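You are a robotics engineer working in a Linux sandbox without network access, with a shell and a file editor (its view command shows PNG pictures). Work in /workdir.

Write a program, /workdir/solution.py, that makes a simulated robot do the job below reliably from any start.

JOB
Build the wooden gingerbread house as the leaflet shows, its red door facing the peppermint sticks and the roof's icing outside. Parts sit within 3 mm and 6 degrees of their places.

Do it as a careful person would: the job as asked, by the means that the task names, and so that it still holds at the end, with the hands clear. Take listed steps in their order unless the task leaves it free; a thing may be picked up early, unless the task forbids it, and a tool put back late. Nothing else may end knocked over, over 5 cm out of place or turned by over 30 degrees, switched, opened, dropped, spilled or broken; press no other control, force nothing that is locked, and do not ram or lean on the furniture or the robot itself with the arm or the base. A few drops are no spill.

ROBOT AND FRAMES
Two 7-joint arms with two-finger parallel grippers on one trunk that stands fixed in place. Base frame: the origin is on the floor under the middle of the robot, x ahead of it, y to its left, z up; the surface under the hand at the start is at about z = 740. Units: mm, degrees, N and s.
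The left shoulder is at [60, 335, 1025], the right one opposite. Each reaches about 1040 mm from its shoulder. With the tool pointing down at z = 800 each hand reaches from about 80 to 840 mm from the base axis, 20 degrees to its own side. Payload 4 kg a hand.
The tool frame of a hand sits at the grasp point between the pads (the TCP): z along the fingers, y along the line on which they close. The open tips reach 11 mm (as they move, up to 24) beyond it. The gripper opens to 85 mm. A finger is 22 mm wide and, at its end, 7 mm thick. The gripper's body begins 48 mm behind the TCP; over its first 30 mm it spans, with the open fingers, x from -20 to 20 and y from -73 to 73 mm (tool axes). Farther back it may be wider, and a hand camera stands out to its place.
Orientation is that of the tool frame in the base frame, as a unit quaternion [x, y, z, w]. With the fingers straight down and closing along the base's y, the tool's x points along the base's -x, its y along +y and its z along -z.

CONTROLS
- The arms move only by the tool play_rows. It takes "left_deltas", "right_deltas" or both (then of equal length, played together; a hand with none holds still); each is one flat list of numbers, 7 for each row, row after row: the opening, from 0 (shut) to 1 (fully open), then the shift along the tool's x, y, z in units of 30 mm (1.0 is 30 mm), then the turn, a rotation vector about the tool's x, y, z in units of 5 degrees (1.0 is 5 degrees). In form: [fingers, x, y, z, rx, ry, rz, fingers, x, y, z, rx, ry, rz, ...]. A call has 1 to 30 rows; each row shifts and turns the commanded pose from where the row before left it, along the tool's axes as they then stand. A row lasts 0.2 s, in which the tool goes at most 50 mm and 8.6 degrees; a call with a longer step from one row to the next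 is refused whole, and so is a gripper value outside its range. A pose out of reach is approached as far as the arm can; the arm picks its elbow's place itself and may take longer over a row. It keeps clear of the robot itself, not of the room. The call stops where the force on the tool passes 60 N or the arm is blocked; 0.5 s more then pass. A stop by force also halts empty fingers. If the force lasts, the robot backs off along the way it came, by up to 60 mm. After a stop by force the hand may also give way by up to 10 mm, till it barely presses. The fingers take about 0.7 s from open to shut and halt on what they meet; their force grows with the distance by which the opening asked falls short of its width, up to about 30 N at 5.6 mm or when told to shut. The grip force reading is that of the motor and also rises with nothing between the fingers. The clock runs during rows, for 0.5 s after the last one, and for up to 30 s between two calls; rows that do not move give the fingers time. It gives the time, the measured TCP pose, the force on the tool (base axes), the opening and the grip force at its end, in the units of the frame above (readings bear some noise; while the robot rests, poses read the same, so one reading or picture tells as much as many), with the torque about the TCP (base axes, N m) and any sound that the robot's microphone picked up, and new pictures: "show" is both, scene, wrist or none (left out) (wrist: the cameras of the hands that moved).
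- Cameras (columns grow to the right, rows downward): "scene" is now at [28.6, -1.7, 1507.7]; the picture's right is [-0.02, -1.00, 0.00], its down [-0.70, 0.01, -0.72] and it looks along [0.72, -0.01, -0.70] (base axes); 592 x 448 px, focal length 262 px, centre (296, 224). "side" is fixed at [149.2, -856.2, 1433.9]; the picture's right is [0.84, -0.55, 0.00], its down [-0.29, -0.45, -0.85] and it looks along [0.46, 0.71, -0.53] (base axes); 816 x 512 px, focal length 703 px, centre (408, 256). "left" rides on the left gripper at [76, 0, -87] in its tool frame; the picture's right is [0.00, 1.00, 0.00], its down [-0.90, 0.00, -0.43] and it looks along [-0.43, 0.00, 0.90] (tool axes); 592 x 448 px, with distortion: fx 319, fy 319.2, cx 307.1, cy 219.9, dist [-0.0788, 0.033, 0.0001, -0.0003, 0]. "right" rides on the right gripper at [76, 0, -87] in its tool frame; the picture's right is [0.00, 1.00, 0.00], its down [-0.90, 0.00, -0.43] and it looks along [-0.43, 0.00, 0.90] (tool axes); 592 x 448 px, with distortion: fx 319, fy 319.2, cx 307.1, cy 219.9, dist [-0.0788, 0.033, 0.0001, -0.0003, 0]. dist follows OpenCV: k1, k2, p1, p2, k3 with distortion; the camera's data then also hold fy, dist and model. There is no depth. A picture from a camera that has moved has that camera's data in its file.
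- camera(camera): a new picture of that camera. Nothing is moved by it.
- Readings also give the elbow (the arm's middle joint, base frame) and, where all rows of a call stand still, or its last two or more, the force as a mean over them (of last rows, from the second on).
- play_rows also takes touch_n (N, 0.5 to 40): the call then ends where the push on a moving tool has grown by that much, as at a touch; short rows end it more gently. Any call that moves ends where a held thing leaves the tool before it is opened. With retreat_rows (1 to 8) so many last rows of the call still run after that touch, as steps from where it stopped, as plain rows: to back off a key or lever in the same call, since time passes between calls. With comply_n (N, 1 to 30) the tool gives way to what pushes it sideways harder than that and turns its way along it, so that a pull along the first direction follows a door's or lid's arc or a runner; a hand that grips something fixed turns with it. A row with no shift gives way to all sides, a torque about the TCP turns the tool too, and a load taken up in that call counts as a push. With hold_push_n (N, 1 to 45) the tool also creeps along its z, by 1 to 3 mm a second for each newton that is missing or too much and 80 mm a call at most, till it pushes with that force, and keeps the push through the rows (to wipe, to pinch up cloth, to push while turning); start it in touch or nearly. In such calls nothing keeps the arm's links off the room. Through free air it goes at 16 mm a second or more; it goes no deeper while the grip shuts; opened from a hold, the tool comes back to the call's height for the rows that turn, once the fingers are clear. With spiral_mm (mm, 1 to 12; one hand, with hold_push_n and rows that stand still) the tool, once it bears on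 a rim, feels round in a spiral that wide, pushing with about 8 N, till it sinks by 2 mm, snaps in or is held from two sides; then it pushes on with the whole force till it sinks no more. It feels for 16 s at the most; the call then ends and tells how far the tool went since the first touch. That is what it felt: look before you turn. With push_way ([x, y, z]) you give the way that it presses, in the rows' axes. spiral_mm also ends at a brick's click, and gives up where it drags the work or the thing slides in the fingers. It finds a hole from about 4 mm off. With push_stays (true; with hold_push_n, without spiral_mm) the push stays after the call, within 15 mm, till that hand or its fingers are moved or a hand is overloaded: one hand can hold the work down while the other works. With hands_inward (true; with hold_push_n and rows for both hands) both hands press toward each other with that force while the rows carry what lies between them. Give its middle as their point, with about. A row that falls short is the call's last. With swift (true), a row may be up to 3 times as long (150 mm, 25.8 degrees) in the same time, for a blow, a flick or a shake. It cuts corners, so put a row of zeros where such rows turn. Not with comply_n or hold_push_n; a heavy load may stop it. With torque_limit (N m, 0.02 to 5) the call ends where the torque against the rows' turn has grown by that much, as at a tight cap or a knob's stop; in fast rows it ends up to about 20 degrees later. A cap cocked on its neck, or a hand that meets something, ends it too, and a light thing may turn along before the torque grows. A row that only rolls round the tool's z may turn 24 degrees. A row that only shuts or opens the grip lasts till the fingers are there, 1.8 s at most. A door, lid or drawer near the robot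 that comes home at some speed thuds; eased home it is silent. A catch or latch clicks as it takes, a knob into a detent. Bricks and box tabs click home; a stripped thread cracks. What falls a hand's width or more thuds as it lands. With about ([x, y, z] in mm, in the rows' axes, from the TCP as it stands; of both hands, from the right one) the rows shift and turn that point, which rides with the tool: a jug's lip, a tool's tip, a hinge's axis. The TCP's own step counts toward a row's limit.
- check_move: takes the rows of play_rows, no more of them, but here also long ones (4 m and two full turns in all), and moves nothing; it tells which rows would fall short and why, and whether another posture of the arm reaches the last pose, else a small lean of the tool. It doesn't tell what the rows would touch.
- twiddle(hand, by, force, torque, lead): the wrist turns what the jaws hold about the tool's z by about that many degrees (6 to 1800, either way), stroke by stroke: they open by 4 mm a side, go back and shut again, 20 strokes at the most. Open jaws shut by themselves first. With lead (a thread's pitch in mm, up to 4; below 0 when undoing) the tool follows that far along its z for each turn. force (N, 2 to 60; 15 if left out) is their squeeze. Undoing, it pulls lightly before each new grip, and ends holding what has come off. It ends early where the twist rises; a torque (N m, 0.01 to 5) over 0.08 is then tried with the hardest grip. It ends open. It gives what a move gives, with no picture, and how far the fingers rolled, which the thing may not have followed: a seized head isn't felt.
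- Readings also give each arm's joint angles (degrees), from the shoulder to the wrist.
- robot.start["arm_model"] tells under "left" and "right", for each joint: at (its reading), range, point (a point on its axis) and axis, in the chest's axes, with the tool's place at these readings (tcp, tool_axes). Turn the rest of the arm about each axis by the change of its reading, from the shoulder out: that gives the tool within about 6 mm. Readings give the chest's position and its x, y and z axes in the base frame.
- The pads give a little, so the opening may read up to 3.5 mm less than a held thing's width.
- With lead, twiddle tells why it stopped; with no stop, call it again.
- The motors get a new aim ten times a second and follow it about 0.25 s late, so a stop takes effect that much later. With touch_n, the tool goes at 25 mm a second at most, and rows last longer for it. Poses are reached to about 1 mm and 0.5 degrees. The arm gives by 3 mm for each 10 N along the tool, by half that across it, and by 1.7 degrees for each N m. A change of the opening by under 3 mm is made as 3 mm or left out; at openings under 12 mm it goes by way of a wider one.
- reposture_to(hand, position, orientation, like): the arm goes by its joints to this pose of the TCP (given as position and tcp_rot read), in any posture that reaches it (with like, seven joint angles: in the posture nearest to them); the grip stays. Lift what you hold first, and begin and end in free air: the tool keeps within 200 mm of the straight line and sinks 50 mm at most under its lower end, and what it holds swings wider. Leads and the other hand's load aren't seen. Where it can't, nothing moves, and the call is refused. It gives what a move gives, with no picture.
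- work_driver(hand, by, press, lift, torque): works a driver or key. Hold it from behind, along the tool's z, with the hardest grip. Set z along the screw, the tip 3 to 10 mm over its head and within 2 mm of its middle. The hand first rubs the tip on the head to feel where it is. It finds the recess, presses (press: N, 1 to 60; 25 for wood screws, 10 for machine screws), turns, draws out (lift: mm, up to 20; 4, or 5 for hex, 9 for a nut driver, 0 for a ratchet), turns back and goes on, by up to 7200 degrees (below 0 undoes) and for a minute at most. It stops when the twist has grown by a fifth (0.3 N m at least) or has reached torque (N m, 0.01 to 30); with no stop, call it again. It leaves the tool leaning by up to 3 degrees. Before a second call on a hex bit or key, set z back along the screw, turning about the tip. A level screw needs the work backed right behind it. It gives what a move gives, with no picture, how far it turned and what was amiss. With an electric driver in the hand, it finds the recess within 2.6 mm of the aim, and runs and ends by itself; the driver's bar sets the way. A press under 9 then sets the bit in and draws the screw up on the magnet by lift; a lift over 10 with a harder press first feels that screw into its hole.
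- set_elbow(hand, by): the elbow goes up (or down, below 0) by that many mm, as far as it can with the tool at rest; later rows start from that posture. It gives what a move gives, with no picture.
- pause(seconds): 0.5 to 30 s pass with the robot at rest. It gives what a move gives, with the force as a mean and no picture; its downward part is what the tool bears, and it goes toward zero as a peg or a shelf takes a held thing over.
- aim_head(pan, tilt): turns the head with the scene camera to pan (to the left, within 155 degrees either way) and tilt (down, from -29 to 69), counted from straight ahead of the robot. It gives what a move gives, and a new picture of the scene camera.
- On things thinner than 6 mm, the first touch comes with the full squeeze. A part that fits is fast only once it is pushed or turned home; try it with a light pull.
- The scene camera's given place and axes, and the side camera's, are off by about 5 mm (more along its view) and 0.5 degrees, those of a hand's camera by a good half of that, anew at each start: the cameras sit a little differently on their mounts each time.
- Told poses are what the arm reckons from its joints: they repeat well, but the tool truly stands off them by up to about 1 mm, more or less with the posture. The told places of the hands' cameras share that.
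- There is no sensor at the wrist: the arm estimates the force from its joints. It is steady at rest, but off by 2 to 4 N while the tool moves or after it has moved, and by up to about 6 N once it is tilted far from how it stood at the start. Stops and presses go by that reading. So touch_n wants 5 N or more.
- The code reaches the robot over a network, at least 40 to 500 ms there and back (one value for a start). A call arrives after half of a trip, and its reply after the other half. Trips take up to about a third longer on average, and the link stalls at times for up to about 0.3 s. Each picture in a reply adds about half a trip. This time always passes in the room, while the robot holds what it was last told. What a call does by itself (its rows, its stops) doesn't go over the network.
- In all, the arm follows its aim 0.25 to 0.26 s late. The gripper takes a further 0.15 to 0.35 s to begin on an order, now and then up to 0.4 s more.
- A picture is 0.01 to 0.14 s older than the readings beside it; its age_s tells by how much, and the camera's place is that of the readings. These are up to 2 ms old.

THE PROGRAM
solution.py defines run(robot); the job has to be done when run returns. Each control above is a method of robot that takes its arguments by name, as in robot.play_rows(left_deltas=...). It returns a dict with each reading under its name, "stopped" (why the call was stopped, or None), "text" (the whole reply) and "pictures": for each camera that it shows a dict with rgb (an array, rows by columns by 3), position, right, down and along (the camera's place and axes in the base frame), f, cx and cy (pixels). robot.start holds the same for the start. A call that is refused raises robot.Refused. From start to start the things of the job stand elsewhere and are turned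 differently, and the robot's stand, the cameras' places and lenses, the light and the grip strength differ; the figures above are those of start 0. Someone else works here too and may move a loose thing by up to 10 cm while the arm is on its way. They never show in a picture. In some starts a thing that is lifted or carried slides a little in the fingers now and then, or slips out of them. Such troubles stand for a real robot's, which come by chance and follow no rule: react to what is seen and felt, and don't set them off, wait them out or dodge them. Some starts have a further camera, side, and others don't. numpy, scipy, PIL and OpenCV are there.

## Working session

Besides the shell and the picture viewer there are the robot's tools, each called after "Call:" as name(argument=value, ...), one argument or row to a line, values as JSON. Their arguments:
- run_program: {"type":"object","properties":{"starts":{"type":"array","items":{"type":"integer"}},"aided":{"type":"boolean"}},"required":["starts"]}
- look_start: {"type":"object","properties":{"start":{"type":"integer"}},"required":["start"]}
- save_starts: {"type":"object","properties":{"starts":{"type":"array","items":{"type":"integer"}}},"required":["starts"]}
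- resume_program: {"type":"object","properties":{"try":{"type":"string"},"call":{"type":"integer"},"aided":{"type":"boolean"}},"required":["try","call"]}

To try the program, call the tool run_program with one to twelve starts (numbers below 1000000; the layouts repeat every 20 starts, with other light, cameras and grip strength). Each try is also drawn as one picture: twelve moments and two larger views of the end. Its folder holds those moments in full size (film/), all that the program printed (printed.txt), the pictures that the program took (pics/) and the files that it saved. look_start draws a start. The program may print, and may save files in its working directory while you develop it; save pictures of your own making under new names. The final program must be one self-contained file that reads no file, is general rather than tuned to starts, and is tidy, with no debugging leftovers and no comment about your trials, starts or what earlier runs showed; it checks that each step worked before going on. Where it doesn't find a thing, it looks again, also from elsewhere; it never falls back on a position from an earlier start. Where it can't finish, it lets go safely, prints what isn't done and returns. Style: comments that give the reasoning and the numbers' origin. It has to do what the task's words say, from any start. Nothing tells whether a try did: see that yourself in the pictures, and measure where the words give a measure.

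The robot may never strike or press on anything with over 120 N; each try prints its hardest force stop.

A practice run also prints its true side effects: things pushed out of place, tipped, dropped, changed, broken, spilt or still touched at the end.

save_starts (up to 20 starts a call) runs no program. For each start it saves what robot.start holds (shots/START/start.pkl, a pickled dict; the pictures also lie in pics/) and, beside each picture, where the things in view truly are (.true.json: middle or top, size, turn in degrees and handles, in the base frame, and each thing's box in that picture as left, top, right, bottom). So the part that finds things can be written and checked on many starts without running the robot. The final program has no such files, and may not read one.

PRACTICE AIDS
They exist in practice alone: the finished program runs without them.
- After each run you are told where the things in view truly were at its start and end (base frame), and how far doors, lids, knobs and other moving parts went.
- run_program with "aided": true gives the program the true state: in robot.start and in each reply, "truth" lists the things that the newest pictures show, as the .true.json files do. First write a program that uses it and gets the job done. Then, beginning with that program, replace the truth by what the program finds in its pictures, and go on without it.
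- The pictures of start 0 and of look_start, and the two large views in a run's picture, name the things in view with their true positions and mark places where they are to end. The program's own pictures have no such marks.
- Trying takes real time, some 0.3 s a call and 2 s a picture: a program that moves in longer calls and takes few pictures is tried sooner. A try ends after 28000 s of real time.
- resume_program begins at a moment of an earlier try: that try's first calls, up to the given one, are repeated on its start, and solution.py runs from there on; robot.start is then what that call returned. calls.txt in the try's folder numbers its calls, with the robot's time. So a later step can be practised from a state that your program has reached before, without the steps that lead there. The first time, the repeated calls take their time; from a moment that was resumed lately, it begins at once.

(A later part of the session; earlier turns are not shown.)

View /workdir/runs/024_start99/film.png

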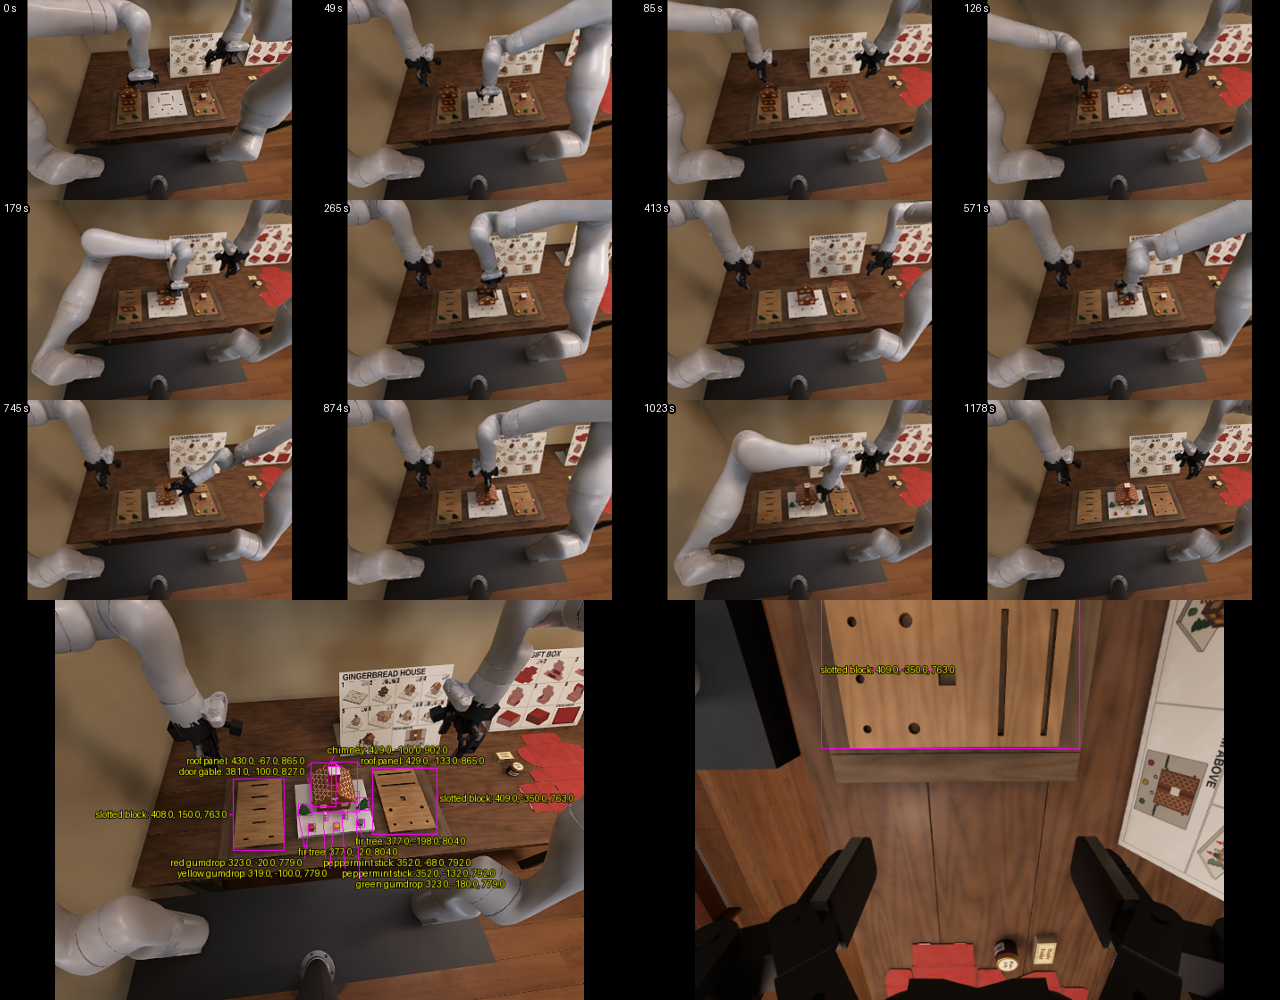

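```bash
cd /workdir && ls runs/024_start99 runs/024_start99/film; ls runs/024_start99/pics | wc -l; sed -n 1,12p runs/024_start99/calls.txt | cut -c1-200; grep -n "hooks" solution.py; cat dev/last.py; cat dev/pv.py; cat dev/lg.sh; wc -l src/*
```

```text
runs/024_start99:
calls.txt
film
film.png
pics
printed.txt
solution.py

runs/024_start99/film:
00_0s.png
01_49s.png
02_85s.png
03_126s.png
04_179s.png
05_265s.png
06_413s.png
07_571s.png
08_745s.png
09_874s.png
10_1023s.png
11_1178s.png
252
1 1.3 s check_move
2 5.8 s play_rows
3 9.3 s reposture_to
4 9.7 s check_move
5 10.7 s play_rows
6 23.7 s reposture_to
7 24.0 s check_move
8 28.2 s play_rows
9 29.5 s pause
10 29.9 s camera
11 30.5 s check_move
12 35.4 s play_rows
275:# The roof rests on the gables' slopes, with its lower edge in the corner of their hooks.
841:    """A roof panel with its foot in the hooks of one side (1 is the left), at this slope."""
1835:        # outward, away from the roof's overhang and the gables' hooks.
1876:        """Stands a panel in the hooks and lowers it on one finger, since the other would be trapped under it."""
1880:            # 1 mm up the slope, from where it slides into the hooks by itself.
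1888:        # The hooks' tips are 6 mm above their corners.
1892:            raise Trouble('the %s does not go down into the hooks' % part.name)
1915:        # Under the roof only its lower half and its hooks can be got at.
# last.py run-prefix out [index]: the last inspection picture of each try, cut round the house
import glob,sys,cv2,numpy as np,re
ims=[]; k=int(sys.argv[3]) if len(sys.argv)>3 else -3
for d in sorted(glob.glob('/workdir/runs/%s_*'%sys.argv[1])):
    fs=sorted(glob.glob(d+'/pics/*.png'),key=lambda f:int(re.findall(r'(\d+)_\w+\.png',f)[0]))
    im=cv2.imread(fs[k])[20:420,96:516]; im=cv2.rotate((255*(im/255.)**0.8).astype(np.uint8),cv2.ROTATE_180)
    cv2.putText(im,d.split('_')[-1],(4,16),0,0.6,(0,255,255),1); ims.append(im)
while len(ims)%4: ims.append(0*ims[0])
cv2.imwrite(sys.argv[2],np.vstack([np.hstack(ims[i:i+4]) for i in range(0,len(ims),4)]))
# pv.py run out call... : montage of the pictures of these calls
exec(open('/workdir/dev/lib.py').read())
import sys
R=records(sys.argv[1]); ims=[]
for c in sys.argv[3:]:
    for cam,p in R[int(c)][2]['pictures'].items(): ims.append(label(p['rgb'][:,:,::-1].copy(),f'{c} {cam}'))
mont(ims,3,sys.argv[2])
#!/bin/bash
# lg.sh run [from-call] [to-call]
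awk -v a=${2:-0} -v b=${3:-99999} '{n=substr($1,2)+0; if(n>=a&&n<=b)print}' /workdir/runs/$1/log.txt | sed 's/truth-model/tm/; s/  */ /g; s/\[ /[/g; s/ \]/]/g; s/ q \[.*//; s/match //' | cut -c1-150
    79 src/a_geom.py
   346 src/b_models.py
   383 src/c_vision.py
   190 src/d_kit.py
   199 src/e_arm.py
   332 src/f_job.py
   518 src/g_job.py
  2047 total
```

```bash
cd /workdir && cat src/g_job.py
```

```text
# ---------------------------------------------------------------- the job

class Job(Bench):
    """Building the house, and putting right what goes wrong on the way."""

    # ------------------------------------------------------------ picking

    def take(self, arm, part, grasp):
        """Comes along the tool's axis to the grasp and shuts the fingers on the part; backs off if that fails."""
        goal = part.pose @ grasp.pose
        arm.move(goal @ shift(z=-45))
        touched = arm.move(goal @ shift(z=-10), step=5, touch=10) or arm.move(goal, step=4, touch=10)
        short = pose_step(inverse(arm.at) @ goal)
        if not touched or short[2] < 1.5:
            arm.grip(0)
            # The opening tells whether they hold it as planned; it reads up to 3.5 mm too little.
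            if -3.5 < arm.width - grasp.width < 3:
                # The pads centre the part and square it up; along them it stays as it was.
                local = step_pose(short * (1, 0, 1, 0, 1, 0)) @ inverse(grasp.pose)
                part.parent, part.local, part.state = arm.hand, local, 'held'
                arm.load, arm.grasp = part, grasp
                return
            arm.grip(grasp.opening)
        arm.move(goal @ shift(z=-50), step=10)
        raise Trouble('the fingers did not get hold of the %s' % part.name)

    def pick(self, part):
        """Draws a part out of its block."""
        arm = self.arm_for(part.middle)
        if arm.is_wound_up:
            self.park(arm)
        grasp = placing_grasps(part, arm.side)[0]
        arm.opening = grasp.opening
        view = self.go_over(arm, part.block, lambda: part.pose @ grasp.pose @ shift(z=-50))
        if not self.seems_home(part, [view]):
            if not self.verify(arm, part, [view]):
                return
            arm.opening = grasp.opening
            self.go_over(arm, part.block, lambda: part.pose @ grasp.pose @ shift(z=-50))
        self.take(arm, part, grasp)
        arm.move(lifted(arm.at, TAB + 8), step=7)

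    def fitting_grasps(self, arm, part):
        """The grasps that a loose part's neighbours leave room for, each with a merit, the best first."""
        def room(tool, width):
            return self.gap(arm, part.pose @ tool, 2, width, [part])

        def lean(tool):
            return np.degrees(np.arccos(np.clip(-part.pose[2, :3] @ tool[:3, 2], -1, 1)))

        def deepened(tool, width):
            for deeper in (tool @ shift(z=depth) for depth in (12, 8, 5, 3.5, 2.5, 1.5)):
                if room(deeper, width) > 0.3 and (area := hold(part, deeper, width)) > 20:
                    return deeper, area
            return tool, 0

        # A placing grasp spares the hand-over. Any other is the better the more of the pads bears on the
        # part, the nearer it is to the part's middle, and the more the fingers have left to open.
        rated = [(2.5 - abs(arm.outward_yaw(part.pose @ grasp.pose) - 90) / 900, grasp)
                 for grasp in placing_grasps(part, arm.side)
                 if lean(grasp.pose) < 55 and room(grasp.pose, grasp.width) > 1]
        for tool, width in shallow_grasps(part):
            if lean(tool) < 62 and room(tool, width) > 0.3:
                tool, area = deepened(tool, width)
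                lever = np.linalg.norm(apply(tool, (0, 0, finger_tip(width))) - part.shape.middle)
                merit = min(area, 120) / 120 - lever / 200 + min(85 - width, 10) / 10
                rated += [(merit, Grasp(tool @ turn(z=roll), min(85, width + 18), width)) for roll in (0, 180) if area]
        return sorted(((merit - lean(grasp.pose) / 70, grasp) for merit, grasp in rated), key=lambda pair: -pair[0])

    def loose_grasps(self, arm, part):
        """The grasps with which a loose part can be got at, lifted and then placed, the most promising first."""
        others, rated = [body for body in self.kit.bodies if body is not part], []
        for merit, grasp in self.fitting_grasps(arm, part):
            tool = part.pose @ grasp.pose
            # The fingers come as wide as there is room for; their tips may all but graze the ground.
            for opening in (grasp.opening, min(grasp.opening, grasp.width + 11), min(grasp.opening, grasp.width + 6)):
                spare = min(self.gap(arm, tool @ shift(z=-back), 5, opening, [part]) for back in (3, 12, 25, 50))
                if spare > 1.5 and clearance(gripper(round(opening)), tool, [part], 1) > 0.5:
                    break
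            else:
                continue
            grasp = grasp._replace(opening=opening)
            snag = min(clearance(part.shape, pose(share * way_out(part, grasp)) @ part.pose, others, 0)
                       for share in (0.4, 0.7, 1))
            if snag > -5 and self.open_above(arm, tool @ shift(z=-50), 6, opening):
                # The more room there is, also for the other hand to take it over, the better.
                # After a trouble chance has a say, so that the same grasp isn't tried over and over.
                merit += spare / 8 + min(opening - grasp.width, 14) / 20 + snag / 5
                merit += room_to_take_over(part, grasp, -arm.side) / 10 - abs(arm.outward_yaw(tool) - 90) / 600
                rated.append((merit + self.random.normal(0, 0.1 * part.troubles), grasp))
                if len(rated) > 60:
                    break
        return (grasp for grasp in ranked(rated)
                if grasp.for_placing or takeovers(part, grasp, -arm.side) or stopgaps(part, grasp, arm.side))

    def fetch(self, part):
        """Picks up a loose part, by whatever grasp fits it as it lies."""
        arm = self.arm_for(part.middle)
        part.is_pinpointed = False
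        for grasp in itertools.islice(self.loose_grasps(arm, part), 12):
            arm.opening = grasp.opening
            if self.try_travel(arm, part.pose @ grasp.pose @ shift(z=-50), then=[part.pose @ grasp.pose]):
                break
        else:
            return self.drag(arm, part)
        # From here the camera's errors weigh least; but a single view says little about depth.
        before, view = part.pose, self.look(arm)
        fit = Fit(part, [view], self.kit.bodies, (1.2, 1.2, 0.4, 0.3, 0.3, 0.6), pose(part.middle))
        if fit.count < 25 or fit.match < GOOD_MATCH:
            part.put(before, None)
            if fit.count >= 25 and fit.match < 0.3:
                raise Trouble('the %s no longer lies where it did' % part.name)
        self.take(arm, part, grasp)
        arm.move(pose(way_out(part, grasp)) @ arm.at, step=7)

    def poke(self, arm, part, point, normal, way):
        """Brings the shut fingertips against a part at this point of a face, then moves them by `way`."""
        arm.opening = 0
        corners = [(x, y, finger_tip(0)) for x in (-11, 11) for y in (-6.5, 6.5)]
        leans = [(0, 0), *circle(0, 0, 25, 8), *circle(0, 0, 45, 12), *circle(0, 0, 60, 12)]
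        for lean, yaw in itertools.product(leans, (90, 0, 180)):
            tool = hand_pose((0, 0, 0), arm.side * yaw, lean)
            tips = apply(tool, corners)
            tool = pose(point - tips[tips @ normal < (tips @ normal).min() + 1].mean(0)) @ tool
            start = pose(10 * normal) @ tool
            stroke_poses = (start @ shift(z=-25), start, tool, pose(way / 2) @ tool, pose(way) @ tool)
            if (clearance(gripper(0), start, [part], 8) > 7.5 and self.open_above(arm, start @ shift(z=-50), 6, 0)
                    and all(self.gap(arm, T, 3, 0, [part]) > 2.5 for T in stroke_poses)
                    and self.try_travel(arm, start @ shift(z=-50), then=[start])):
                arm.move(start, step=10)
                if normal[2] > 0.5:
                    # From the touch, 2.5 mm deeper make some 8 N, with which friction takes the part along.
                    arm.move(pose(-4 * normal) @ tool, step=2, touch=5)
                    arm.move(pose(-2.5 * normal) @ arm.at, pose(way - 2.5 * normal) @ arm.at, step=3, touch=25)
                else:
                    arm.move(tool, pose(way) @ tool, step=3, touch=10)
                arm.move(pose(12 * normal) @ arm.at, pose(12 * normal) @ arm.at @ shift(z=-50), step=10)
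                return True
        return False

    def drag_ways(self, arm, part):
        """Free level ways for a loose part: first those at whose end a grasp fits, then those toward more room."""
        lying, others = part.pose, [body for body in self.kit.bodies if body is not part]
        standing = [body for body in others if isinstance(body, Part)]
        points = apply(lying, part.shape.skin[0][:400]) + 2 * UP

        def overlap(way):
            return sum((body.shape.heights(apply(inverse(body.pose), points + way)) < -1).mean() for body in others)

        def merit(way):
            off_board = max(0, abs(apply(inverse(self.kit.board.pose), part.middle + way)[0]) - 110)
            room = clearance(part.shape, pose(way) @ lying, standing, 40) - off_board
            return room / 12 - np.linalg.norm(way) / 150 + self.random.normal(0, 0.2 + 0.1 * part.troubles)

        ways = [self.kit.base.pose[:3, :2] @ way for length in (30, 60, 90, 120) for way in circle(0, 0, length, 12)]
        ways = ranked([(merit(way), way) for way in ways
                       if max(map(overlap, np.linspace(0, way, 12))) < overlap(0) + 0.02])
        for way in ways[:16]:
            part.put(pose(way) @ lying, None)
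            fits = any(self.loose_grasps(arm, part))
            part.put(lying, None)
            if fits:
                yield way
        yield from ways[:8]

    def drag(self, arm, part):
        """No grasp fits the part where it lies, so it is pushed by an edge, or else drawn by its top."""
        points, normals = apply(part.pose, part.shape.skin[0]), part.shape.skin[1] @ part.pose[:3, :3].T
        for way in self.drag_ways(arm, part):
            # The nearer the finger is to the line through the part's middle, the less the part turns.
            order = np.argsort(np.linalg.norm(np.cross(points - part.middle, unit(way)), axis=1))
            pushing, drawing = order[normals[order] @ unit(way) < -0.7], order[normals[order, 2] > 0.6]
            if any(self.poke(arm, part, points[k], normals[k], way) for k in (*pushing[:12:2], *drawing[:120:15])):
                part.put(pose(0.9 * way) @ part.pose, None)
                raise Trouble('the %s had to be moved clear' % part.name)
        raise Trouble('no finger gets at the %s' % part.name)

    # ------------------------------------------------------------ from hand to hand

    def meetings(self, giver, grasp):
        """Poses of the held part at which the other hand can take it: the hands lean alike, each to its own side."""
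        part = giver.load
        first, second = inverse(part.local), grasp.pose
        inward = unit(first[:3, 2] - second[:3, 2])
        down = first[:3, 2] + second[:3, 2] - 0.05 * first[:3, 0]
        down = unit(down - inward * (down @ inward))
        level = pose(rotation=[giver.side * np.cross(inward, down), -giver.side * inward, -down])
        level = level @ pose(-part.shape.middle)
        others, hand = [body for body in self.kit.bodies if body is not part], gripper(round(grasp.opening))
        shapes = ((part.shape, np.eye(4)), (giver.hand.shape, first), (hand, second), (hand, second @ shift(z=-90)))

        def free(T):
            return all(clearance(shape, lifted(T, height) @ local, others, 25) >= 25
                       for height in (0, 45, 90) for shape, local in shapes)

        # The part is held as low as may be, and over the board, in case it falls.
        swings = [(0, 0, 0), (0, -20, 0), (0, 0, 25), (0, 0, -25), (20, 0, 0), (-20, 0, 0)]
        for swing in np.roll(swings, part.earlier_troubles - part.troubles, 0):     # after a trouble, another one first
            spots = (self.kit.board.pose @ shift(x, y, z) @ turn(*swing) @ level
                     for z in range(70, 330, 20) for y in (0, giver.side * 130, -giver.side * 130) for x in (-60, 30))
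            yield from itertools.islice(filter(free, spots), 1)

    def hand_over(self, giver):
        """Passes the part to the other hand, which takes it for placing, or else so that it can pass it back."""
        part, taker = giver.load, self.other(giver)
        held = giver.grasp._replace(pose=inverse(part.local))
        for grasp in takeovers(part, held, taker.side)[:3] or stopgaps(part, held, giver.side):
            taker.opening = grasp.opening
            if any(taker.can_follow(taker.between(taker.at, T @ grasp.pose @ shift(z=-90)), [T @ grasp.pose])
                   and self.try_travel(giver, T @ inverse(part.local))
                   and self.try_travel(taker, part.pose @ grasp.pose @ shift(z=-90))
                   for T in self.meetings(giver, grasp)):
                break
        else:
            raise Trouble('the hands cannot meet to pass the %s' % part.name)

        def check_room():
            if room_between(held._replace(pose=inverse(part.local)), grasp) < 2:
                raise Trouble('the %s has moved in the fingers' % part.name)

        try:
            views = [self.look(giver), self.look(taker)]
            if not self.pinpoint(part, views):
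                raise Trouble('the %s is not seen in the fingers' % part.name)
            # It may have been found in another of its like turns.
            grasp = min((grasp._replace(pose=turn(z=yaw) @ grasp.pose) for yaw in part.turns),
                        key=lambda like: apart(part.pose @ like.pose, taker.at)[1])
            check_room()
            taker.move(part.pose @ grasp.pose @ shift(z=-45))
            views.append(self.look(taker))
            Fit(part, views, self.kit.bodies, (1, 1, 1, 1, 1, 1), part.pose @ pose(part.shape.middle))
            # The giver's views tell how the part is turned; where it is for the taker, the taker's own tell better.
            Fit(part, views[1:], self.kit.bodies, (1, 1, 0.5, 0.1, 0.1, 0.1), part.pose @ grasp.pose @ shift(z=15))
            check_room()
            self.take(taker, part, grasp)
        except Trouble:
            taker.move(taker.at @ shift(z=-60))
            raise
        giver.load = None
        giver.grip(held.opening)
        giver.move(giver.at @ shift(z=-25), step=6)
        giver.move(giver.at @ shift(z=-50))
        self.measure_hold(taker, [self.look(giver), self.look(taker)])
        self.park(giver)

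    def measure_hold(self, arm, views):
        """How the part sits in the fingers. It lies flat between the pads, so the views only have to tell the rest."""
        part, before = arm.load, arm.load.pose
        round_part = 1.5 if part.is_round else 0.2
        fit = Fit(part, views, self.kit.bodies, (0.6, 0.1, 1, round_part / 3, 1.5, round_part), arm.at @ shift(z=15))
        if fit.match < 0.5:
            part.put(before, arm.hand)

    # ------------------------------------------------------------ placing

    def look_at_load(self, arm):
        """Looks at the base and at how the part sits in the fingers; gives how far it has slid down.

        From the hand's camera a slide looks much like a shift sideways, and a turn of a degree
        is within the view's error; so the part counts as unmoved unless a move fits clearly better.
        """
        part, view = arm.load, self.look(arm)
        held, rated = part.pose, []
        across = arm.at[:3, 1]
        down = unit(np.cross(np.cross(across, -UP), across))        # the steepest way along the pads
        frame = pose(apply(arm.at, (0, 0, 12)), np.c_[np.cross(across, down), across, down])
        for slide, swing in ((0, 0.25), (0, 1.5), (4, 1), (8, 1), (12, 1), (16, 1)):
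            part.put(pose(slide * down) @ held, arm.hand)
            fit = Fit(part, [view], self.kit.bodies, (0.3, 0.3, 2, 0.3, swing, 0.3), frame)
            needs_proof = slide > 0 or swing > 1 and abs(fit.step[4]) < 1.6
            rated.append((fit.match - 0.08 * needs_proof, part.pose))
        match, seen = max(rated, key=lambda pair: pair[0])
        seen = seen if match > 0.55 else held
        part.put(seen, arm.hand)
        before = self.kit.base.pose
        self.follow(self.kit.base, view)
        if apart(before, self.kit.base.pose)[0] > 8:
            raise Trouble('the snow base has been moved')
        return held[2, 3] - seen[2, 3]

    def choose_place(self, arm, part):
        """Of the part's like poses on the base, the one that leaves the opened hand most room."""
        def cost(place):
            tool = self.kit.base.pose @ place @ inverse(part.local)
            yaw = arm.outward_yaw(tool)
            return abs(yaw - 80) / 100 + (yaw < -25) * 20 - self.gap(arm, tool, 8, arm.grasp.opening, [self.kit.base])
        return min((part.place @ turn(z=yaw) for yaw in part.turns), key=cost)

    def let_go(self, arm, place, opening):
        part, arm.load = arm.load, None
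        part.parent, part.local, part.state = self.kit.base, place, 'placed'
        arm.grip(opening)

    def insert(self, arm, part):
        """Sets a part's tab, peg or tenon into its hole."""
        base, place = self.kit.base, self.choose_place(arm, part)
        depth = 27 if part.kind == 'chimney' else TAB

        def tool(height, aside=(0, 0), yaw=0.0):
            return base.pose @ shift(*aside, height) @ place @ turn(z=yaw) @ inverse(part.local)

        # A wall has only 1 mm to spare on each side between the gables, so it comes down askew, and so far
        # inward that its end can't catch on a gable's edge as it is squared. The ornaments come down a little
        # outward, away from the roof's overhang and the gables' hooks.
        askew = 30 * arm.side * (part.kind == 'wall')
        away = unit(place[:2, 3] - (HOUSE_X, 0)) * dict(wall=-16, stick=12, tree=12, gumdrop=12).get(part.kind, 0)
        self.go_over(arm, base, lambda: tool(depth + ROOM, away, askew))
        arm.move(tool(arm.at[2, 3] - tool(0)[2, 3], away, askew), tool(depth + ROOM, away, askew), step=20)
        arm.move(tool(depth + ROOM, away), tool(depth + ROOM), step=10, swing=5)
        slid = self.look_at_load(arm)

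        def feel(aside):
            """Lowers the part till it touches; gives how far above home it is if it never slid."""
            start = min(arm.at[2, 3] - tool(0)[2, 3], depth + 10)
            if not arm.move(tool(start + 1, aside), tool(depth + 4, aside), step=4, touch=8):
                arm.move(tool(depth + 2, aside), tool(-4 - max(slid, 0), aside), step=3, touch=8)
            return arm.at[2, 3] - tool(0)[2, 3] + slid

        # Chamfers lead it in from 1.2 mm off, so the tries lie 1.8 mm apart. If it has slid down the
        # fingers, home feels like the rim; then the touches on the true rim tell the two apart.
        tries = [(0, 0), (0, 0), *circle(0, 0, 1.8, 6), *circle(0, 0, 3.4, 10), (0, 0)]
        touches = []
        while tries:
            aside = tries.pop(0)
            height = feel(aside)
            touches.append((height, aside))
            rim = max(touch[0] for touch in touches)
            if height < max(3.5, rim - 7.5):
                break
            deepest, there = min(touches, key=lambda touch: touch[0])
            if len(touches) == 1 and height < depth - 3:
                tries.insert(0, 4 * unit(place[:2, 0] * np.sign(place[:2, 0] @ (away + 0.1))))
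            elif deepest < rim - 7.5 and len(touches) < 30:
                tries.insert(0, there)
            arm.move(lifted(arm.at, depth + 4), step=7)
        else:
            # Its hold was misjudged; passing it from hand to hand measures that anew.
            arm.grasp = arm.grasp._replace(for_placing=False)
            arm.move(tool(depth + ROOM), tool(depth + ROOM, away), tool(depth + ROOM, away, askew), step=7, swing=5)
            raise Trouble('the %s does not go into its hole' % part.name)
        self.let_go(arm, place, arm.grasp.opening)
        arm.move(arm.at @ shift(z=-50), step=15)

    def lay_roof(self, arm, part):
        """Stands a panel in the hooks and lowers it on one finger, since the other would be trapped under it."""
        base, side = self.kit.base, np.sign(part.place[1, 3])

        def tool(height):
            # 1 mm up the slope, from where it slides into the hooks by itself.
            return base.pose @ roof_place(side, 75) @ shift(0.6, 0, height + 0.8) @ inverse(part.local)

        self.go_over(arm, base, lambda: tool(30))
        arm.move(tool(30), step=20)
        slid = self.look_at_load(arm)
        if not arm.move(tool(20), tool(10), step=4, touch=6):
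            arm.move(tool(6), tool(-6 - max(slid, 0)), step=2, touch=5)
        # The hooks' tips are 6 mm above their corners.
        if arm.at[2, 3] - tool(0)[2, 3] > 4:
            arm.grasp = arm.grasp._replace(for_placing=part.troubles % 3 < 2)
            arm.move(tool(30), step=7)
            raise Trouble('the %s does not go down into the hooks' % part.name)
        standing = base.pose @ roof_place(side, 75)
        grip = inverse(standing) @ arm.at
        self.let_go(arm, part.place, 24)
        # The upper edge rests on the inner pad, ever nearer its tip. The second panel falls the last
        # 7 degrees, as the finger would otherwise press on the first.
        arc = [(68, 21), (60, 13), (53, 9), (47, 6), (42, 6), (40, 6)]
        if sum(other.kind == 'roof' for other in self.kit.on(base)) > 1:
            arc = arc[:4]
        waypoints = []
        for slope, overlap in arc:
            edge = apply(inverse(roof_place(side, 75)) @ roof_place(side, slope), (PLATE / 2, 0, ROOF_LENGTH - TAB))
            position = (edge[0] - 24 / 2, grip[1, 3], edge[2] + finger_tip(24) - overlap)
            waypoints.append(standing @ pose(position, grip[:3, :3]))
        arm.move(*waypoints, step=4)
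        arm.move(arm.at @ shift(z=-11), step=3)
        arm.move(lifted(arm.at, 50), step=15)

    def straighten(self, part):
        """A gable has 6 degrees of play in its slot and stays leaning once it is past 4; a finger pushes it back."""
        home, part.is_pinpointed = self.kit.base.pose @ part.place, False
        normal = home[:3, 0] * np.sign(home[:3, 0] @ part.pose[:3, 2])
        arm = self.arm_for(part.middle + (0, 50 * (-1) ** part.troubles, 0))
        # Under the roof only its lower half and its hooks can be got at.
        for y, z in ((0, 100), (48 * arm.side, 45), (0, 60), (74 * arm.side, 65), (0, 15)):
            upright = apply(home, (0, y, z)) + normal * PLATE / 2
            leaning = normal * (normal @ (apply(part.pose, (0, y, z)) - apply(home, (0, y, z))) + 1)
            if self.poke(arm, part, upright + leaning, normal, -leaning):
                part.parent, part.local, part.state = self.kit.base, part.place, 'placed'
                if self.verify(arm, part, [self.look(arm)]):
                    return
                break
        raise Trouble('the %s still leans' % part.name)

    # ------------------------------------------------------------ the whole

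    def prepare(self, attempt):
        """Finds the kit and calibrates the hands' cameras on it; later attempts look with the head turned."""
        self.clear_hands()
        reply = self.robot.aim_head(pan=(0, 20, -20)[attempt % 3], tilt=52) if attempt else self.robot.start
        self.find_base(reply['pictures'])
        for arm in self.arms:
            self.park(arm)
        self.calibrate(self.right)
        self.lay_out(self.kit.base.pose)
        self.park(self.right)
        self.calibrate(self.left, self.kit.base.pose)

    def inspect(self):
        """Looks the house over from three sides; what isn't in its place afterwards counts as loose or lost."""
        base = self.kit.base
        arm = self.left if self.left.at[1, 3] - base.middle[1] < base.middle[1] - self.right.at[1, 3] else self.right
        self.park(self.other(arm))
        views = self.look_round(arm, apply(base.pose, (0, 0, 40)), (260, 320, 380))
        self.follow(base, views[0])
        # Under the roof a wall can neither be seen well nor get out of its slot.
        roofed = sum(part.kind == 'roof' for part in self.kit.on(base)) == 2
        return all(self.verify(arm, part, views) for part in self.kit.on(base) if not (roofed and part.kind == 'wall'))

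    def advance(self, part):
        """Takes the part one step toward its place."""
        if part.state != 'held':
            part.earlier_troubles = part.troubles
        if part.state == 'waiting':
            self.pick(part)
        elif part.state == 'lost':
            self.find(part)
        elif part.state == 'loose':
            mm, degrees = part.off(self.kit.base.pose @ part.place)
            if not part.is_pinpointed:
                self.look_closely(part, self.close_views(self.arm_for(part.middle), part))
            elif part.kind == 'gable' and mm < 8 and degrees < 8:
                self.straighten(part)
            else:
                self.fetch(part)
        else:
            arm = self.left if self.left.load is part else self.right
            self.park(self.other(arm))
            if part.troubles > part.earlier_troubles + 3:
                return self.set_down(arm)
            if arm.is_wound_up and (part.troubles > part.earlier_troubles or arm.joints[5] < 0):
                self.park(arm)
            if not arm.grasp.for_placing:
                return self.hand_over(arm)
            (self.lay_roof if part.kind == 'roof' else self.insert)(arm, part)
            if not self.verify(arm, part, [self.look(arm)]):
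                raise Trouble('the %s does not sit in its place' % part.name)

    def build(self):
        """Works through the leaflet's steps. The house is inspected before the roof goes on,
        before the chimney and at the end; also after each trouble, and once a loose part has been fetched."""
        for attempt in range(6):
            try:
                self.prepare(attempt)
                break
            except (Trouble, self.robot.Refused) as trouble:
                print('%s; looking again' % trouble)
        else:
            raise Failure('the kit was not found')
        inspected, is_suspect = None, False     # how many parts were still to do when the house was last found sound
        for _ in range(250):                    # two steps a part, and plenty to spare for troubles
            to_do = [part for part in self.kit.parts if part.state != 'placed']
            part = next((arm.load for arm in self.arms if arm.load), to_do[0] if to_do else None)
            state = part.state if part else 'waiting'
            is_stage = not part or state == 'waiting' and part.name in ('right roof panel', 'chimney')
            is_due = is_stage and inspected != len(to_do) or is_suspect and state in ('waiting', 'loose')
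            try:
                if is_due and self.kit.on(self.kit.base):
                    is_suspect = not self.inspect()
                    inspected = None if is_suspect else len(to_do)
                elif part:
                    self.advance(part)
                    is_suspect |= state == 'loose' and part.state == 'held'
                else:
                    return
            except (Trouble, self.robot.Refused) as trouble:
                print('%s; trying again' % trouble)
                part, is_suspect = part or self.kit.parts[-1], True
                part.troubles += 1
                if part.troubles > 16:
                    raise Failure('the %s gave trouble too often' % part.name) from trouble
        raise Failure('the parts do not stay in their places')

    def set_down(self, arm):
        """Lowers what the hand holds onto its side's block, or where that is crowded onto the table, and lets go."""
        part = arm.load
        standing = [body for body in self.kit.parts if body.state in ('waiting', 'placed', 'loose')]
        spots = [apply(self.kit.board.pose, (x, arm.side * y, 40)) for y in (250, 440) for x in (0, -70, 70)]
        spot = max(spots, key=lambda spot: clearance(part.shape, pose(spot - part.middle) @ part.pose, standing, 45))
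        self.try_travel(arm, pose(spot - part.middle) @ arm.at, stay_high=True)
        lowest = apply(part.pose, part.shape.corners)[:, 2].min()
        arm.move(lifted(arm.at, self.kit.table.pose[2, 3] - lowest), step=5, touch=6)
        arm.move(lifted(arm.at, 3))     # else the opening fingers might drag what they touch
        arm.load, part.state = None, 'loose'
        part.put(part.pose, None)
        arm.grip(arm.grasp.opening)
        arm.move(arm.at @ shift(z=-50), step=15)

    def clear_hands(self):
        """Leaves both hands empty and out of the way. Till the kit is found they stay where they started."""
        for arm in sorted((arm for arm in self.arms if arm.backdrop), key=lambda arm: bool(arm.load)):
            with contextlib.suppress(Trouble, self.robot.Refused):
                if arm.load:
                    self.set_down(arm)
                self.park(arm)


def run(robot):
    job = Job(robot)
    try:
        job.build()
        print('The house is built.')
    except Exception as error:      # whatever has ended the job, the hands must still let go and leave
        missing = ', '.join(part.name for part in job.kit.parts if part.state != 'placed')
        print('Not finished: %s. Not done: %s.' % (error, missing or 'the last inspection'))
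    job.clear_hands()
```

```bash
cd /workdir && cat src/f_job.py
```

```text
# ---------------------------------------------------------------- the bench

GOOD_MATCH = 0.6    # share of edges found: 0.7 to 0.95 where a body is, under 0.4 where it isn't
ROOM = 22.0         # kept free around what is carried; it may have slid 16 mm down the fingers


def lifted(T, height):
    return shift(z=height) @ T


class Bench:
    """The two arms and the kit: getting about without touching anything, and keeping track of things."""

    def __init__(self, robot):
        self.robot = robot
        self.left, self.right = self.arms = [Arm(robot, name) for name in ('left', 'right')]
        self.kit = Kit(shift(500, 0, BASE_Z))
        self.random = np.random.default_rng(0)

    def other(self, arm):
        return self.right if arm is self.left else self.left

    def arm_for(self, point):
        """The arm on this point's side, once the other is out of its way."""
        arm = self.left if point[1] > self.kit.board.pose[1, 3] else self.right
        self.park(self.other(arm))
        return arm

    # ------------------------------------------------------------ getting about

    def gap(self, arm, tool, limit, opening, apart_from=()):
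        """How near the hand would come to anything but its load, with the tool at this pose."""
        others = [b for b in (*self.kit.bodies, self.other(arm).hand) if b not in (arm.load, *apart_from)]
        limit = clearance(gripper(round(opening)), tool, others, limit)
        # The house stands only by its own weight, and the lightest brush would put it out of true.
        house = [b for b in others if b.parent is self.kit.base]
        return clearance(knuckles(round(opening)), tool, house, limit + 6) - 6

    def open_above(self, arm, tool, room, opening):
        """Whether the hand has this much room at this pose, and on its way down to it."""
        return all(self.gap(arm, lifted(tool, height), room, opening) >= room for height in (0, 25, 50, 90, 140))

    def relief(self):
        """A map of the heights that a hand has to stay above, in cells of 4 mm; gives its look-up and its top."""
        corner = self.kit.base.pose[:2, 3] - 800

        def cells(points):
            return tuple(np.clip((points[:, :2] - corner) / 4, 0, 399).astype(int).T)

        heights = np.full((400, 400), self.kit.base.pose[2, 3], np.float32)
        for part in self.kit.parts:
            if part.state not in ('held', 'lost'):
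                points = apply(part.pose, np.vstack([part.shape.frame, part.shape.skin[0]]))
                np.maximum.at(heights, cells(points), points[:, 2])
        heights = cv2.dilate(heights, cv2.getStructuringElement(cv2.MORPH_ELLIPSE, (9, 9)))
        return lambda points: heights[cells(points)] + ROOM, heights.max() + ROOM

    def step_clear(self, arm):
        """Steps aside if the hand or its load would come near something on its way up, such as a gable's hook."""
        others = [body for body in self.kit.bodies if body is not arm.load]

        def room(aside):
            ways = [aside / 2 + 5 * UP, *(aside + height * UP for height in range(10, 150, 10))]
            gap = min(self.gap(arm, pose(way) @ arm.at, 10, arm.width) for way in ways)
            if arm.load:
                gap = min(clearance(arm.load.shape, pose(way) @ arm.load.pose, others, gap) for way in ways)
            return gap

        if room(np.zeros(3)) < 5:
            asides = [vec(x, y, 0) for length in (15, 35, 60) for x, y in circle(0, 0, length, 8)]
            aside = max([np.zeros(3), *asides], key=lambda aside: room(aside) - np.linalg.norm(aside) / 20)
            arm.move(pose(aside + 10 * UP) @ arm.at, step=7)

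    def routes(self, arm, goal):
        """Ways to the goal, the best first: straight up, across, and straight down.

        An empty hand crosses above everything. A part is carried as low as there is room, in a bow
        round what stands in the way, so that it has not far to fall if it slips.
        """
        relief, top = self.relief()
        outline = gripper(round(max(arm.opening, arm.width))).frame
        if arm.load:
            outline = np.vstack([outline, apply(arm.load.local, arm.load.shape.frame)])
        line = arm.between(arm.at, goal, 25, 7.5) if arm.load else arm.between(arm.at, goal)
        across = np.cross(UP, goal[:3, 3] - arm.at[:3, 3])
        rated = []
        for bow in (0, 0.15, -0.15, 0.3, -0.3) if arm.load else (0,):
            poses = [pose(across * bow * np.sin(np.pi * s)) @ T for s, T in zip(np.linspace(0, 1, len(line)), line)]
            needs = vec(*(T[2, 3] + ((relief(p) if arm.load else top) - p[:, 2]).max()
                          for T in poses for p in [apply(T, outline)]))
            needs = np.max([needs, np.r_[arm.at[2, 3], needs[:-1]], np.r_[needs[1:], goal[2, 3]]], axis=0)
            heights = np.minimum(np.maximum.accumulate(needs), np.maximum.accumulate(needs[::-1])[::-1])
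            # It stays over the board, well away from the table's edge and the leaflet.
            astray = max(abs(apply(inverse(self.kit.board.pose), T[:3, 3])[0]) for T in poses) - 125
            rated.append((-heights.mean() - 30 * abs(bow) - 3 * max(astray, 0),
                          [lifted(T, height - T[2, 3]) for T, height in zip(poses, heights)] + [goal]))
        return ranked(rated)

    def try_travel(self, arm, goal, stay_high=False, then=()):
        """Goes to the goal, or to above it, if the arm can get there and on through the poses `then`."""
        self.step_clear(arm)
        other = self.other(arm)
        obstacles = [body for body in (other.hand, other.load, self.kit.backdrop) if body]
        hand = gripper(round(max(arm.opening, arm.width)))
        least = min(12, clearance(hand, arm.at, obstacles, 13) - 1)
        for waypoints in self.routes(arm, goal):
            if (all(clearance(hand, T, obstacles, 12) >= least for T in arm.steps(waypoints, 50, 20))
                    and arm.can_follow(waypoints, then)):
                # A part that slips from a slow hand doesn't roll far.
                arm.move(*waypoints[:-1] if stay_high else waypoints, step=22 if arm.load else 40)
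                return True
        return False

    def travel(self, arm, goal, stay_high=False):
        """Like try_travel, but if need be it starts afresh from the easy posture."""
        if not self.try_travel(arm, goal, stay_high):
            arm.is_wound_up = True
            self.park(arm)
            if not self.try_travel(arm, goal, stay_high):
                raise Trouble('the %s hand cannot get there' % arm.name)

    def park(self, arm):
        """Beside the base, higher than any part, where neither the other arm nor the head's view is hindered.

        Over many moves the joints drift from their easy posture; here they are brought back to it.
        """
        rest = self.kit.board.pose @ hand_pose((20, arm.side * 310, 260), arm.side * 90)
        with contextlib.suppress(Shortfall):
            if apart(arm.at, rest)[0] > 10:
                self.try_travel(arm, rest)
        if apart(arm.at, rest)[0] > 10:
            arm.is_wound_up = True
            with contextlib.suppress(Shortfall):
                arm.move(lifted(arm.at, max(0, rest[2, 3] + 40 - arm.at[2, 3])))
            if arm.at[2, 3] < self.relief()[1] + 20:
                arm.read(self.robot.set_elbow(hand=arm.name, by=60))
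                raise Trouble('the %s hand cannot rise clear of the parts' % arm.name)
        if arm.is_wound_up:
            with contextlib.suppress(self.robot.Refused):       # with a load it may find no way
                arm.reposture(rest)
        if apart(arm.at, rest)[0] > 10:
            raise Trouble('the %s hand cannot get out of the way' % arm.name)

    # ------------------------------------------------------------ looking

    def look(self, arm):
        view = arm.look()
        view.hands = [Body('hand', each.hand.shape, each.at) for each in self.arms]
        return view

    def look_from(self, arm, yaw, target, distances, part=None):
        """A view of the target from one side, as close and as low as there is room; None if there is none."""
        arm.opening = 85
        obstacles = [b for b in (*self.kit.bodies, self.other(arm).hand) if b is not part]
        for distance, lean in itertools.product(distances, (20, 0)):
            tool = hand_pose((0, 0, 0), yaw) @ turn(y=-lean)
            tool = pose(target - apply(tool @ Arm.CAMERA, (0, 0, distance))) @ tool
            sight = np.linspace(apply(tool, Arm.CAMERA[:3, 3]), target, 100)[:-8]
            if part and any(b.shape.gap(apply(inverse(b.pose), sight), 1) < 0 for b in obstacles):
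                continue
            if self.open_above(arm, tool, 25, 85) and self.try_travel(arm, tool):
                return self.look(arm)
        return None

    def look_round(self, arm, target, distances, part=None, count=3):
        """Views of the target from `count` sides, if there are so many; with a part, from sides that don't hide it."""
        yaws = [arm.side * yaw for yaw in (0, 90, 180, 270)]
        if arm.outward_yaw(arm.at) > 135:
            yaws[:3] = yaws[2::-1]
        views = (self.look_from(arm, yaw, target, distances, part) for yaw in yaws)
        views = list(itertools.islice(filter(None, views), count))
        if not views:
            arm.is_wound_up = True
            raise Trouble('the %s hand finds nowhere to look from' % arm.name)
        return views

    # ------------------------------------------------------------ finding the kit

    def lay_out(self, where):
        """Sets the model of the kit up round a base at this pose."""
        self.kit = Kit(where)
        for arm in self.arms:
            arm.backdrop = self.kit.backdrop

    def find_base(self, pictures):
        """Finds the base, to some 20 mm, in the first of these pictures that shows it."""
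        for picture in pictures.values():
            view, base = View(picture), Body('snow base', self.kit.base.shape, shift(500, 0, BASE_Z))
            view.hands = [arm.hand for arm in self.arms]
            sweep(view, base, [], 300, range(-40, 41, 20), 20)
            if sweep(view, base, [], 24, range(-15, 16, 3), 4) > 0.8:
                return self.lay_out(base.pose)
        raise Trouble('the snow base is not to be seen')

    def calibrate(self, arm, agreed=None):
        """Shows the empty base to the hand's camera from four sides, one of them aslant."""
        base, sightings = self.kit.base, []
        arm.opening = 50
        for yaw, lean, height in ((90, -30, 80), (180, 0, 100), (90, 0, 100), (0, 0, 100)):
            self.travel(arm, base.pose @ hand_pose((0, 0, height), arm.side * yaw, (arm.side * lean, 0)) @ shift(20))
            view = self.look(arm)
            level = base.pose
            fit = self.follow(base, view, tilt=0.5)
            sightings.append((view, base.pose, fit.information))
            # A ring on the base's white top gives the camera's colour cast.
            white_ring = apply(base.pose, np.insert(circle(0, 0, 65), 2, 0, 1))
            snow = np.median(view.sample(view.project(white_ring), view.raw), 0)
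            base.put(pose(base.pose[:3, 3], level[:3, :3]), None)
        if calibrate(arm, base, sightings) > 6:
            raise Trouble('the snow base was moved while the %s camera was looking at it' % arm.name)
        arm.white = 200 * snow / snow.mean()
        # The two arms' told poses differ by a few mm; the second is made to agree with the first.
        if agreed is not None and apart(agreed, base.pose)[0] < 6:
            arm.world = agreed @ inverse(base.pose)
            base.put(agreed, None)

    def follow(self, holder, view, tilt=0.01):
        """Corrects the pose of the base or a block, which stay level, from a hand's view; gives the fit.

        A pose that is off along one axis still explains the edges that run that way. So unless
        a fit is plainly right, the holder is also sought nearby and far off, and the best fit counts.
        """
        before, parts, rated = holder.pose, self.kit.on(holder), []
        # The white base is plain to see by itself, whatever has befallen the house; a block is told by its parts too.
        riders = [] if holder is self.kit.base else parts

        def fitted(riders):
            fit = Fit(holder, [view], self.kit.bodies, (4, 4, 3, tilt, tilt, 2), riders=riders, reaches=(12, 6, 3))
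            return fit if fit.count > 60 else None

        for sweeps in ([], [(24, range(-6, 7, 3), 4)], [(120, range(-30, 31, 10), 12), (16, range(-8, 9, 2), 4)]):
            holder.put(before, None)
            for span, turns, step in sweeps:
                sweep(view, holder, parts, span, turns, step)
            if fit := fitted(riders):
                if fit.match > 0.78:
                    return fit
                rated.append((fit.match, (fit, holder.pose)))
        for fit, T in ranked(rated)[:1]:
            holder.put(T, None)
            # A move takes more proof than a stay. Where a part has left its hole, the bare block still fits.
            if fit.match > (0.5 if apart(before, T)[0] < 3 else 0.68) or (fit := fitted([])) and fit.match > 0.7:
                return fit
        holder.put(before, None)
        raise Trouble('the %s is not where it was' % holder.name)

    def go_over(self, arm, holder, goal):
        """Travels to above goal() and looks, till the holder has stayed where it was expected."""
        for _ in range(4):
            self.travel(arm, goal(), stay_high=True)
            before, view = holder.pose, self.look(arm)
            try:
                self.follow(holder, view)
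                if apart(before, holder.pose)[0] < 10:
                    return view
            except Trouble:     # from higher up, all the ground over which it can have moved is in view
                arm.move(lifted(arm.at, max(0, holder.pose[2, 3] + 320 - arm.at[2, 3])))
                self.follow(holder, self.look(arm))
        raise Trouble('the %s keeps moving' % holder.name)

    # ------------------------------------------------------------ finding parts

    def pinpoint(self, part, views):
        """Corrects the pose of a part that is roughly known; gives whether the views show it."""
        before = part.pose
        fit = best_fit(part, views, self.kit.bodies, [before])
        if fit.match < 0.7 or part.state == 'loose':
            cells = apply(before, part.shape.middle) + np.mgrid[-40:41:4, -40:41:4, -40:41:4].reshape(3, -1).T
            fit = locate(part, views, self.kit.bodies, cells, [part.pose])
        # The fingers tell that a held part is there, and hide much of it.
        if fit.match > (0.4 if part.state == 'held' and part.off(before)[0] < 5 else 0.5) and fit.count > 30:
            return True
        part.put(before, part.parent)
        return False

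    def close_views(self, arm, part):
        return self.look_round(arm, part.middle, (180, 230, 290, 350), part)

    def look_closely(self, part, views):
        """Pinpoints a part that is loose, or may be."""
        part.put(part.pose, None)
        part.state = 'loose'
        part.is_pinpointed = self.pinpoint(part, views)
        if not part.is_pinpointed:
            part.state = 'lost'
        return part.is_pinpointed

    def find(self, part):
        """Searches for a part: round where it was last, then over the whole board and the table about it."""
        board = self.kit.board.pose
        last = np.r_[part.middle[:2], board[2, 3]]
        spots = [apply(board, (x, y, 0)) for x in (-40, 140) for y in (-480, -240, 0, 240, 480)]
        for spot in [last, *sorted(spots, key=lambda spot: np.linalg.norm(spot - last))]:
            arm = self.arm_for(spot)
            try:
                views = self.look_round(arm, spot, (340, 400))
            except Trouble:
                continue
            # The fall may have shifted the holder on which it landed.
            with contextlib.suppress(Trouble):
                self.follow(min(self.kit.holders, key=lambda holder: np.linalg.norm(holder.middle - spot)), views[0])
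            cells = spot + np.mgrid[-200:201:5, -200:201:5, -12:150:5].reshape(3, -1).T
            for _ in range(3):
                fit = locate(part, views, self.kit.bodies, cells)
                seen = part.middle
                resting = -13 < clearance(part.shape, part.pose, self.kit.bodies, 12) < 12
                is_likely = fit.match > 0.4 and fit.count > 30 and resting
                if is_likely and self.look_closely(part, self.close_views(self.arm_for(seen), part)):
                    return
                cells = cells[np.linalg.norm(cells - seen, axis=1) > part.shape.radius]
        raise Failure('the %s is nowhere on the table' % part.name)

    def seems_home(self, part, views):
        """Whether these views show a waiting or placed part in its hole, or too little of it to tell otherwise."""
        home = part.pose
        fit = Fit(part, views, self.kit.bodies, (1.5, 1.5, 1.5, 2, 2, 2), home @ pose(part.shape.middle))
        mm, degrees = part.off(home)
        part.put(home, part.parent)
        return fit.match > 0.55 and mm < 2.2 and degrees < 4 or fit.count < 12 * len(views)

    def verify(self, arm, part, views):
        """Whether a part is in its hole, by a close look if these views leave a doubt; if not, it is loose or lost."""
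        if self.seems_home(part, views) or self.seems_home(part, views := self.close_views(arm, part)):
            return True
        holder, local, state, home = part.parent, part.local, part.state, part.pose
        seen = self.look_closely(part, views)
        mm, degrees = part.off(home)
        if seen and (mm < 2.6 and degrees < 5.2 or state == 'waiting' and mm < 7 and degrees < 8):
            part.parent, part.local, part.state = holder, local, state
        return part.state == state
```

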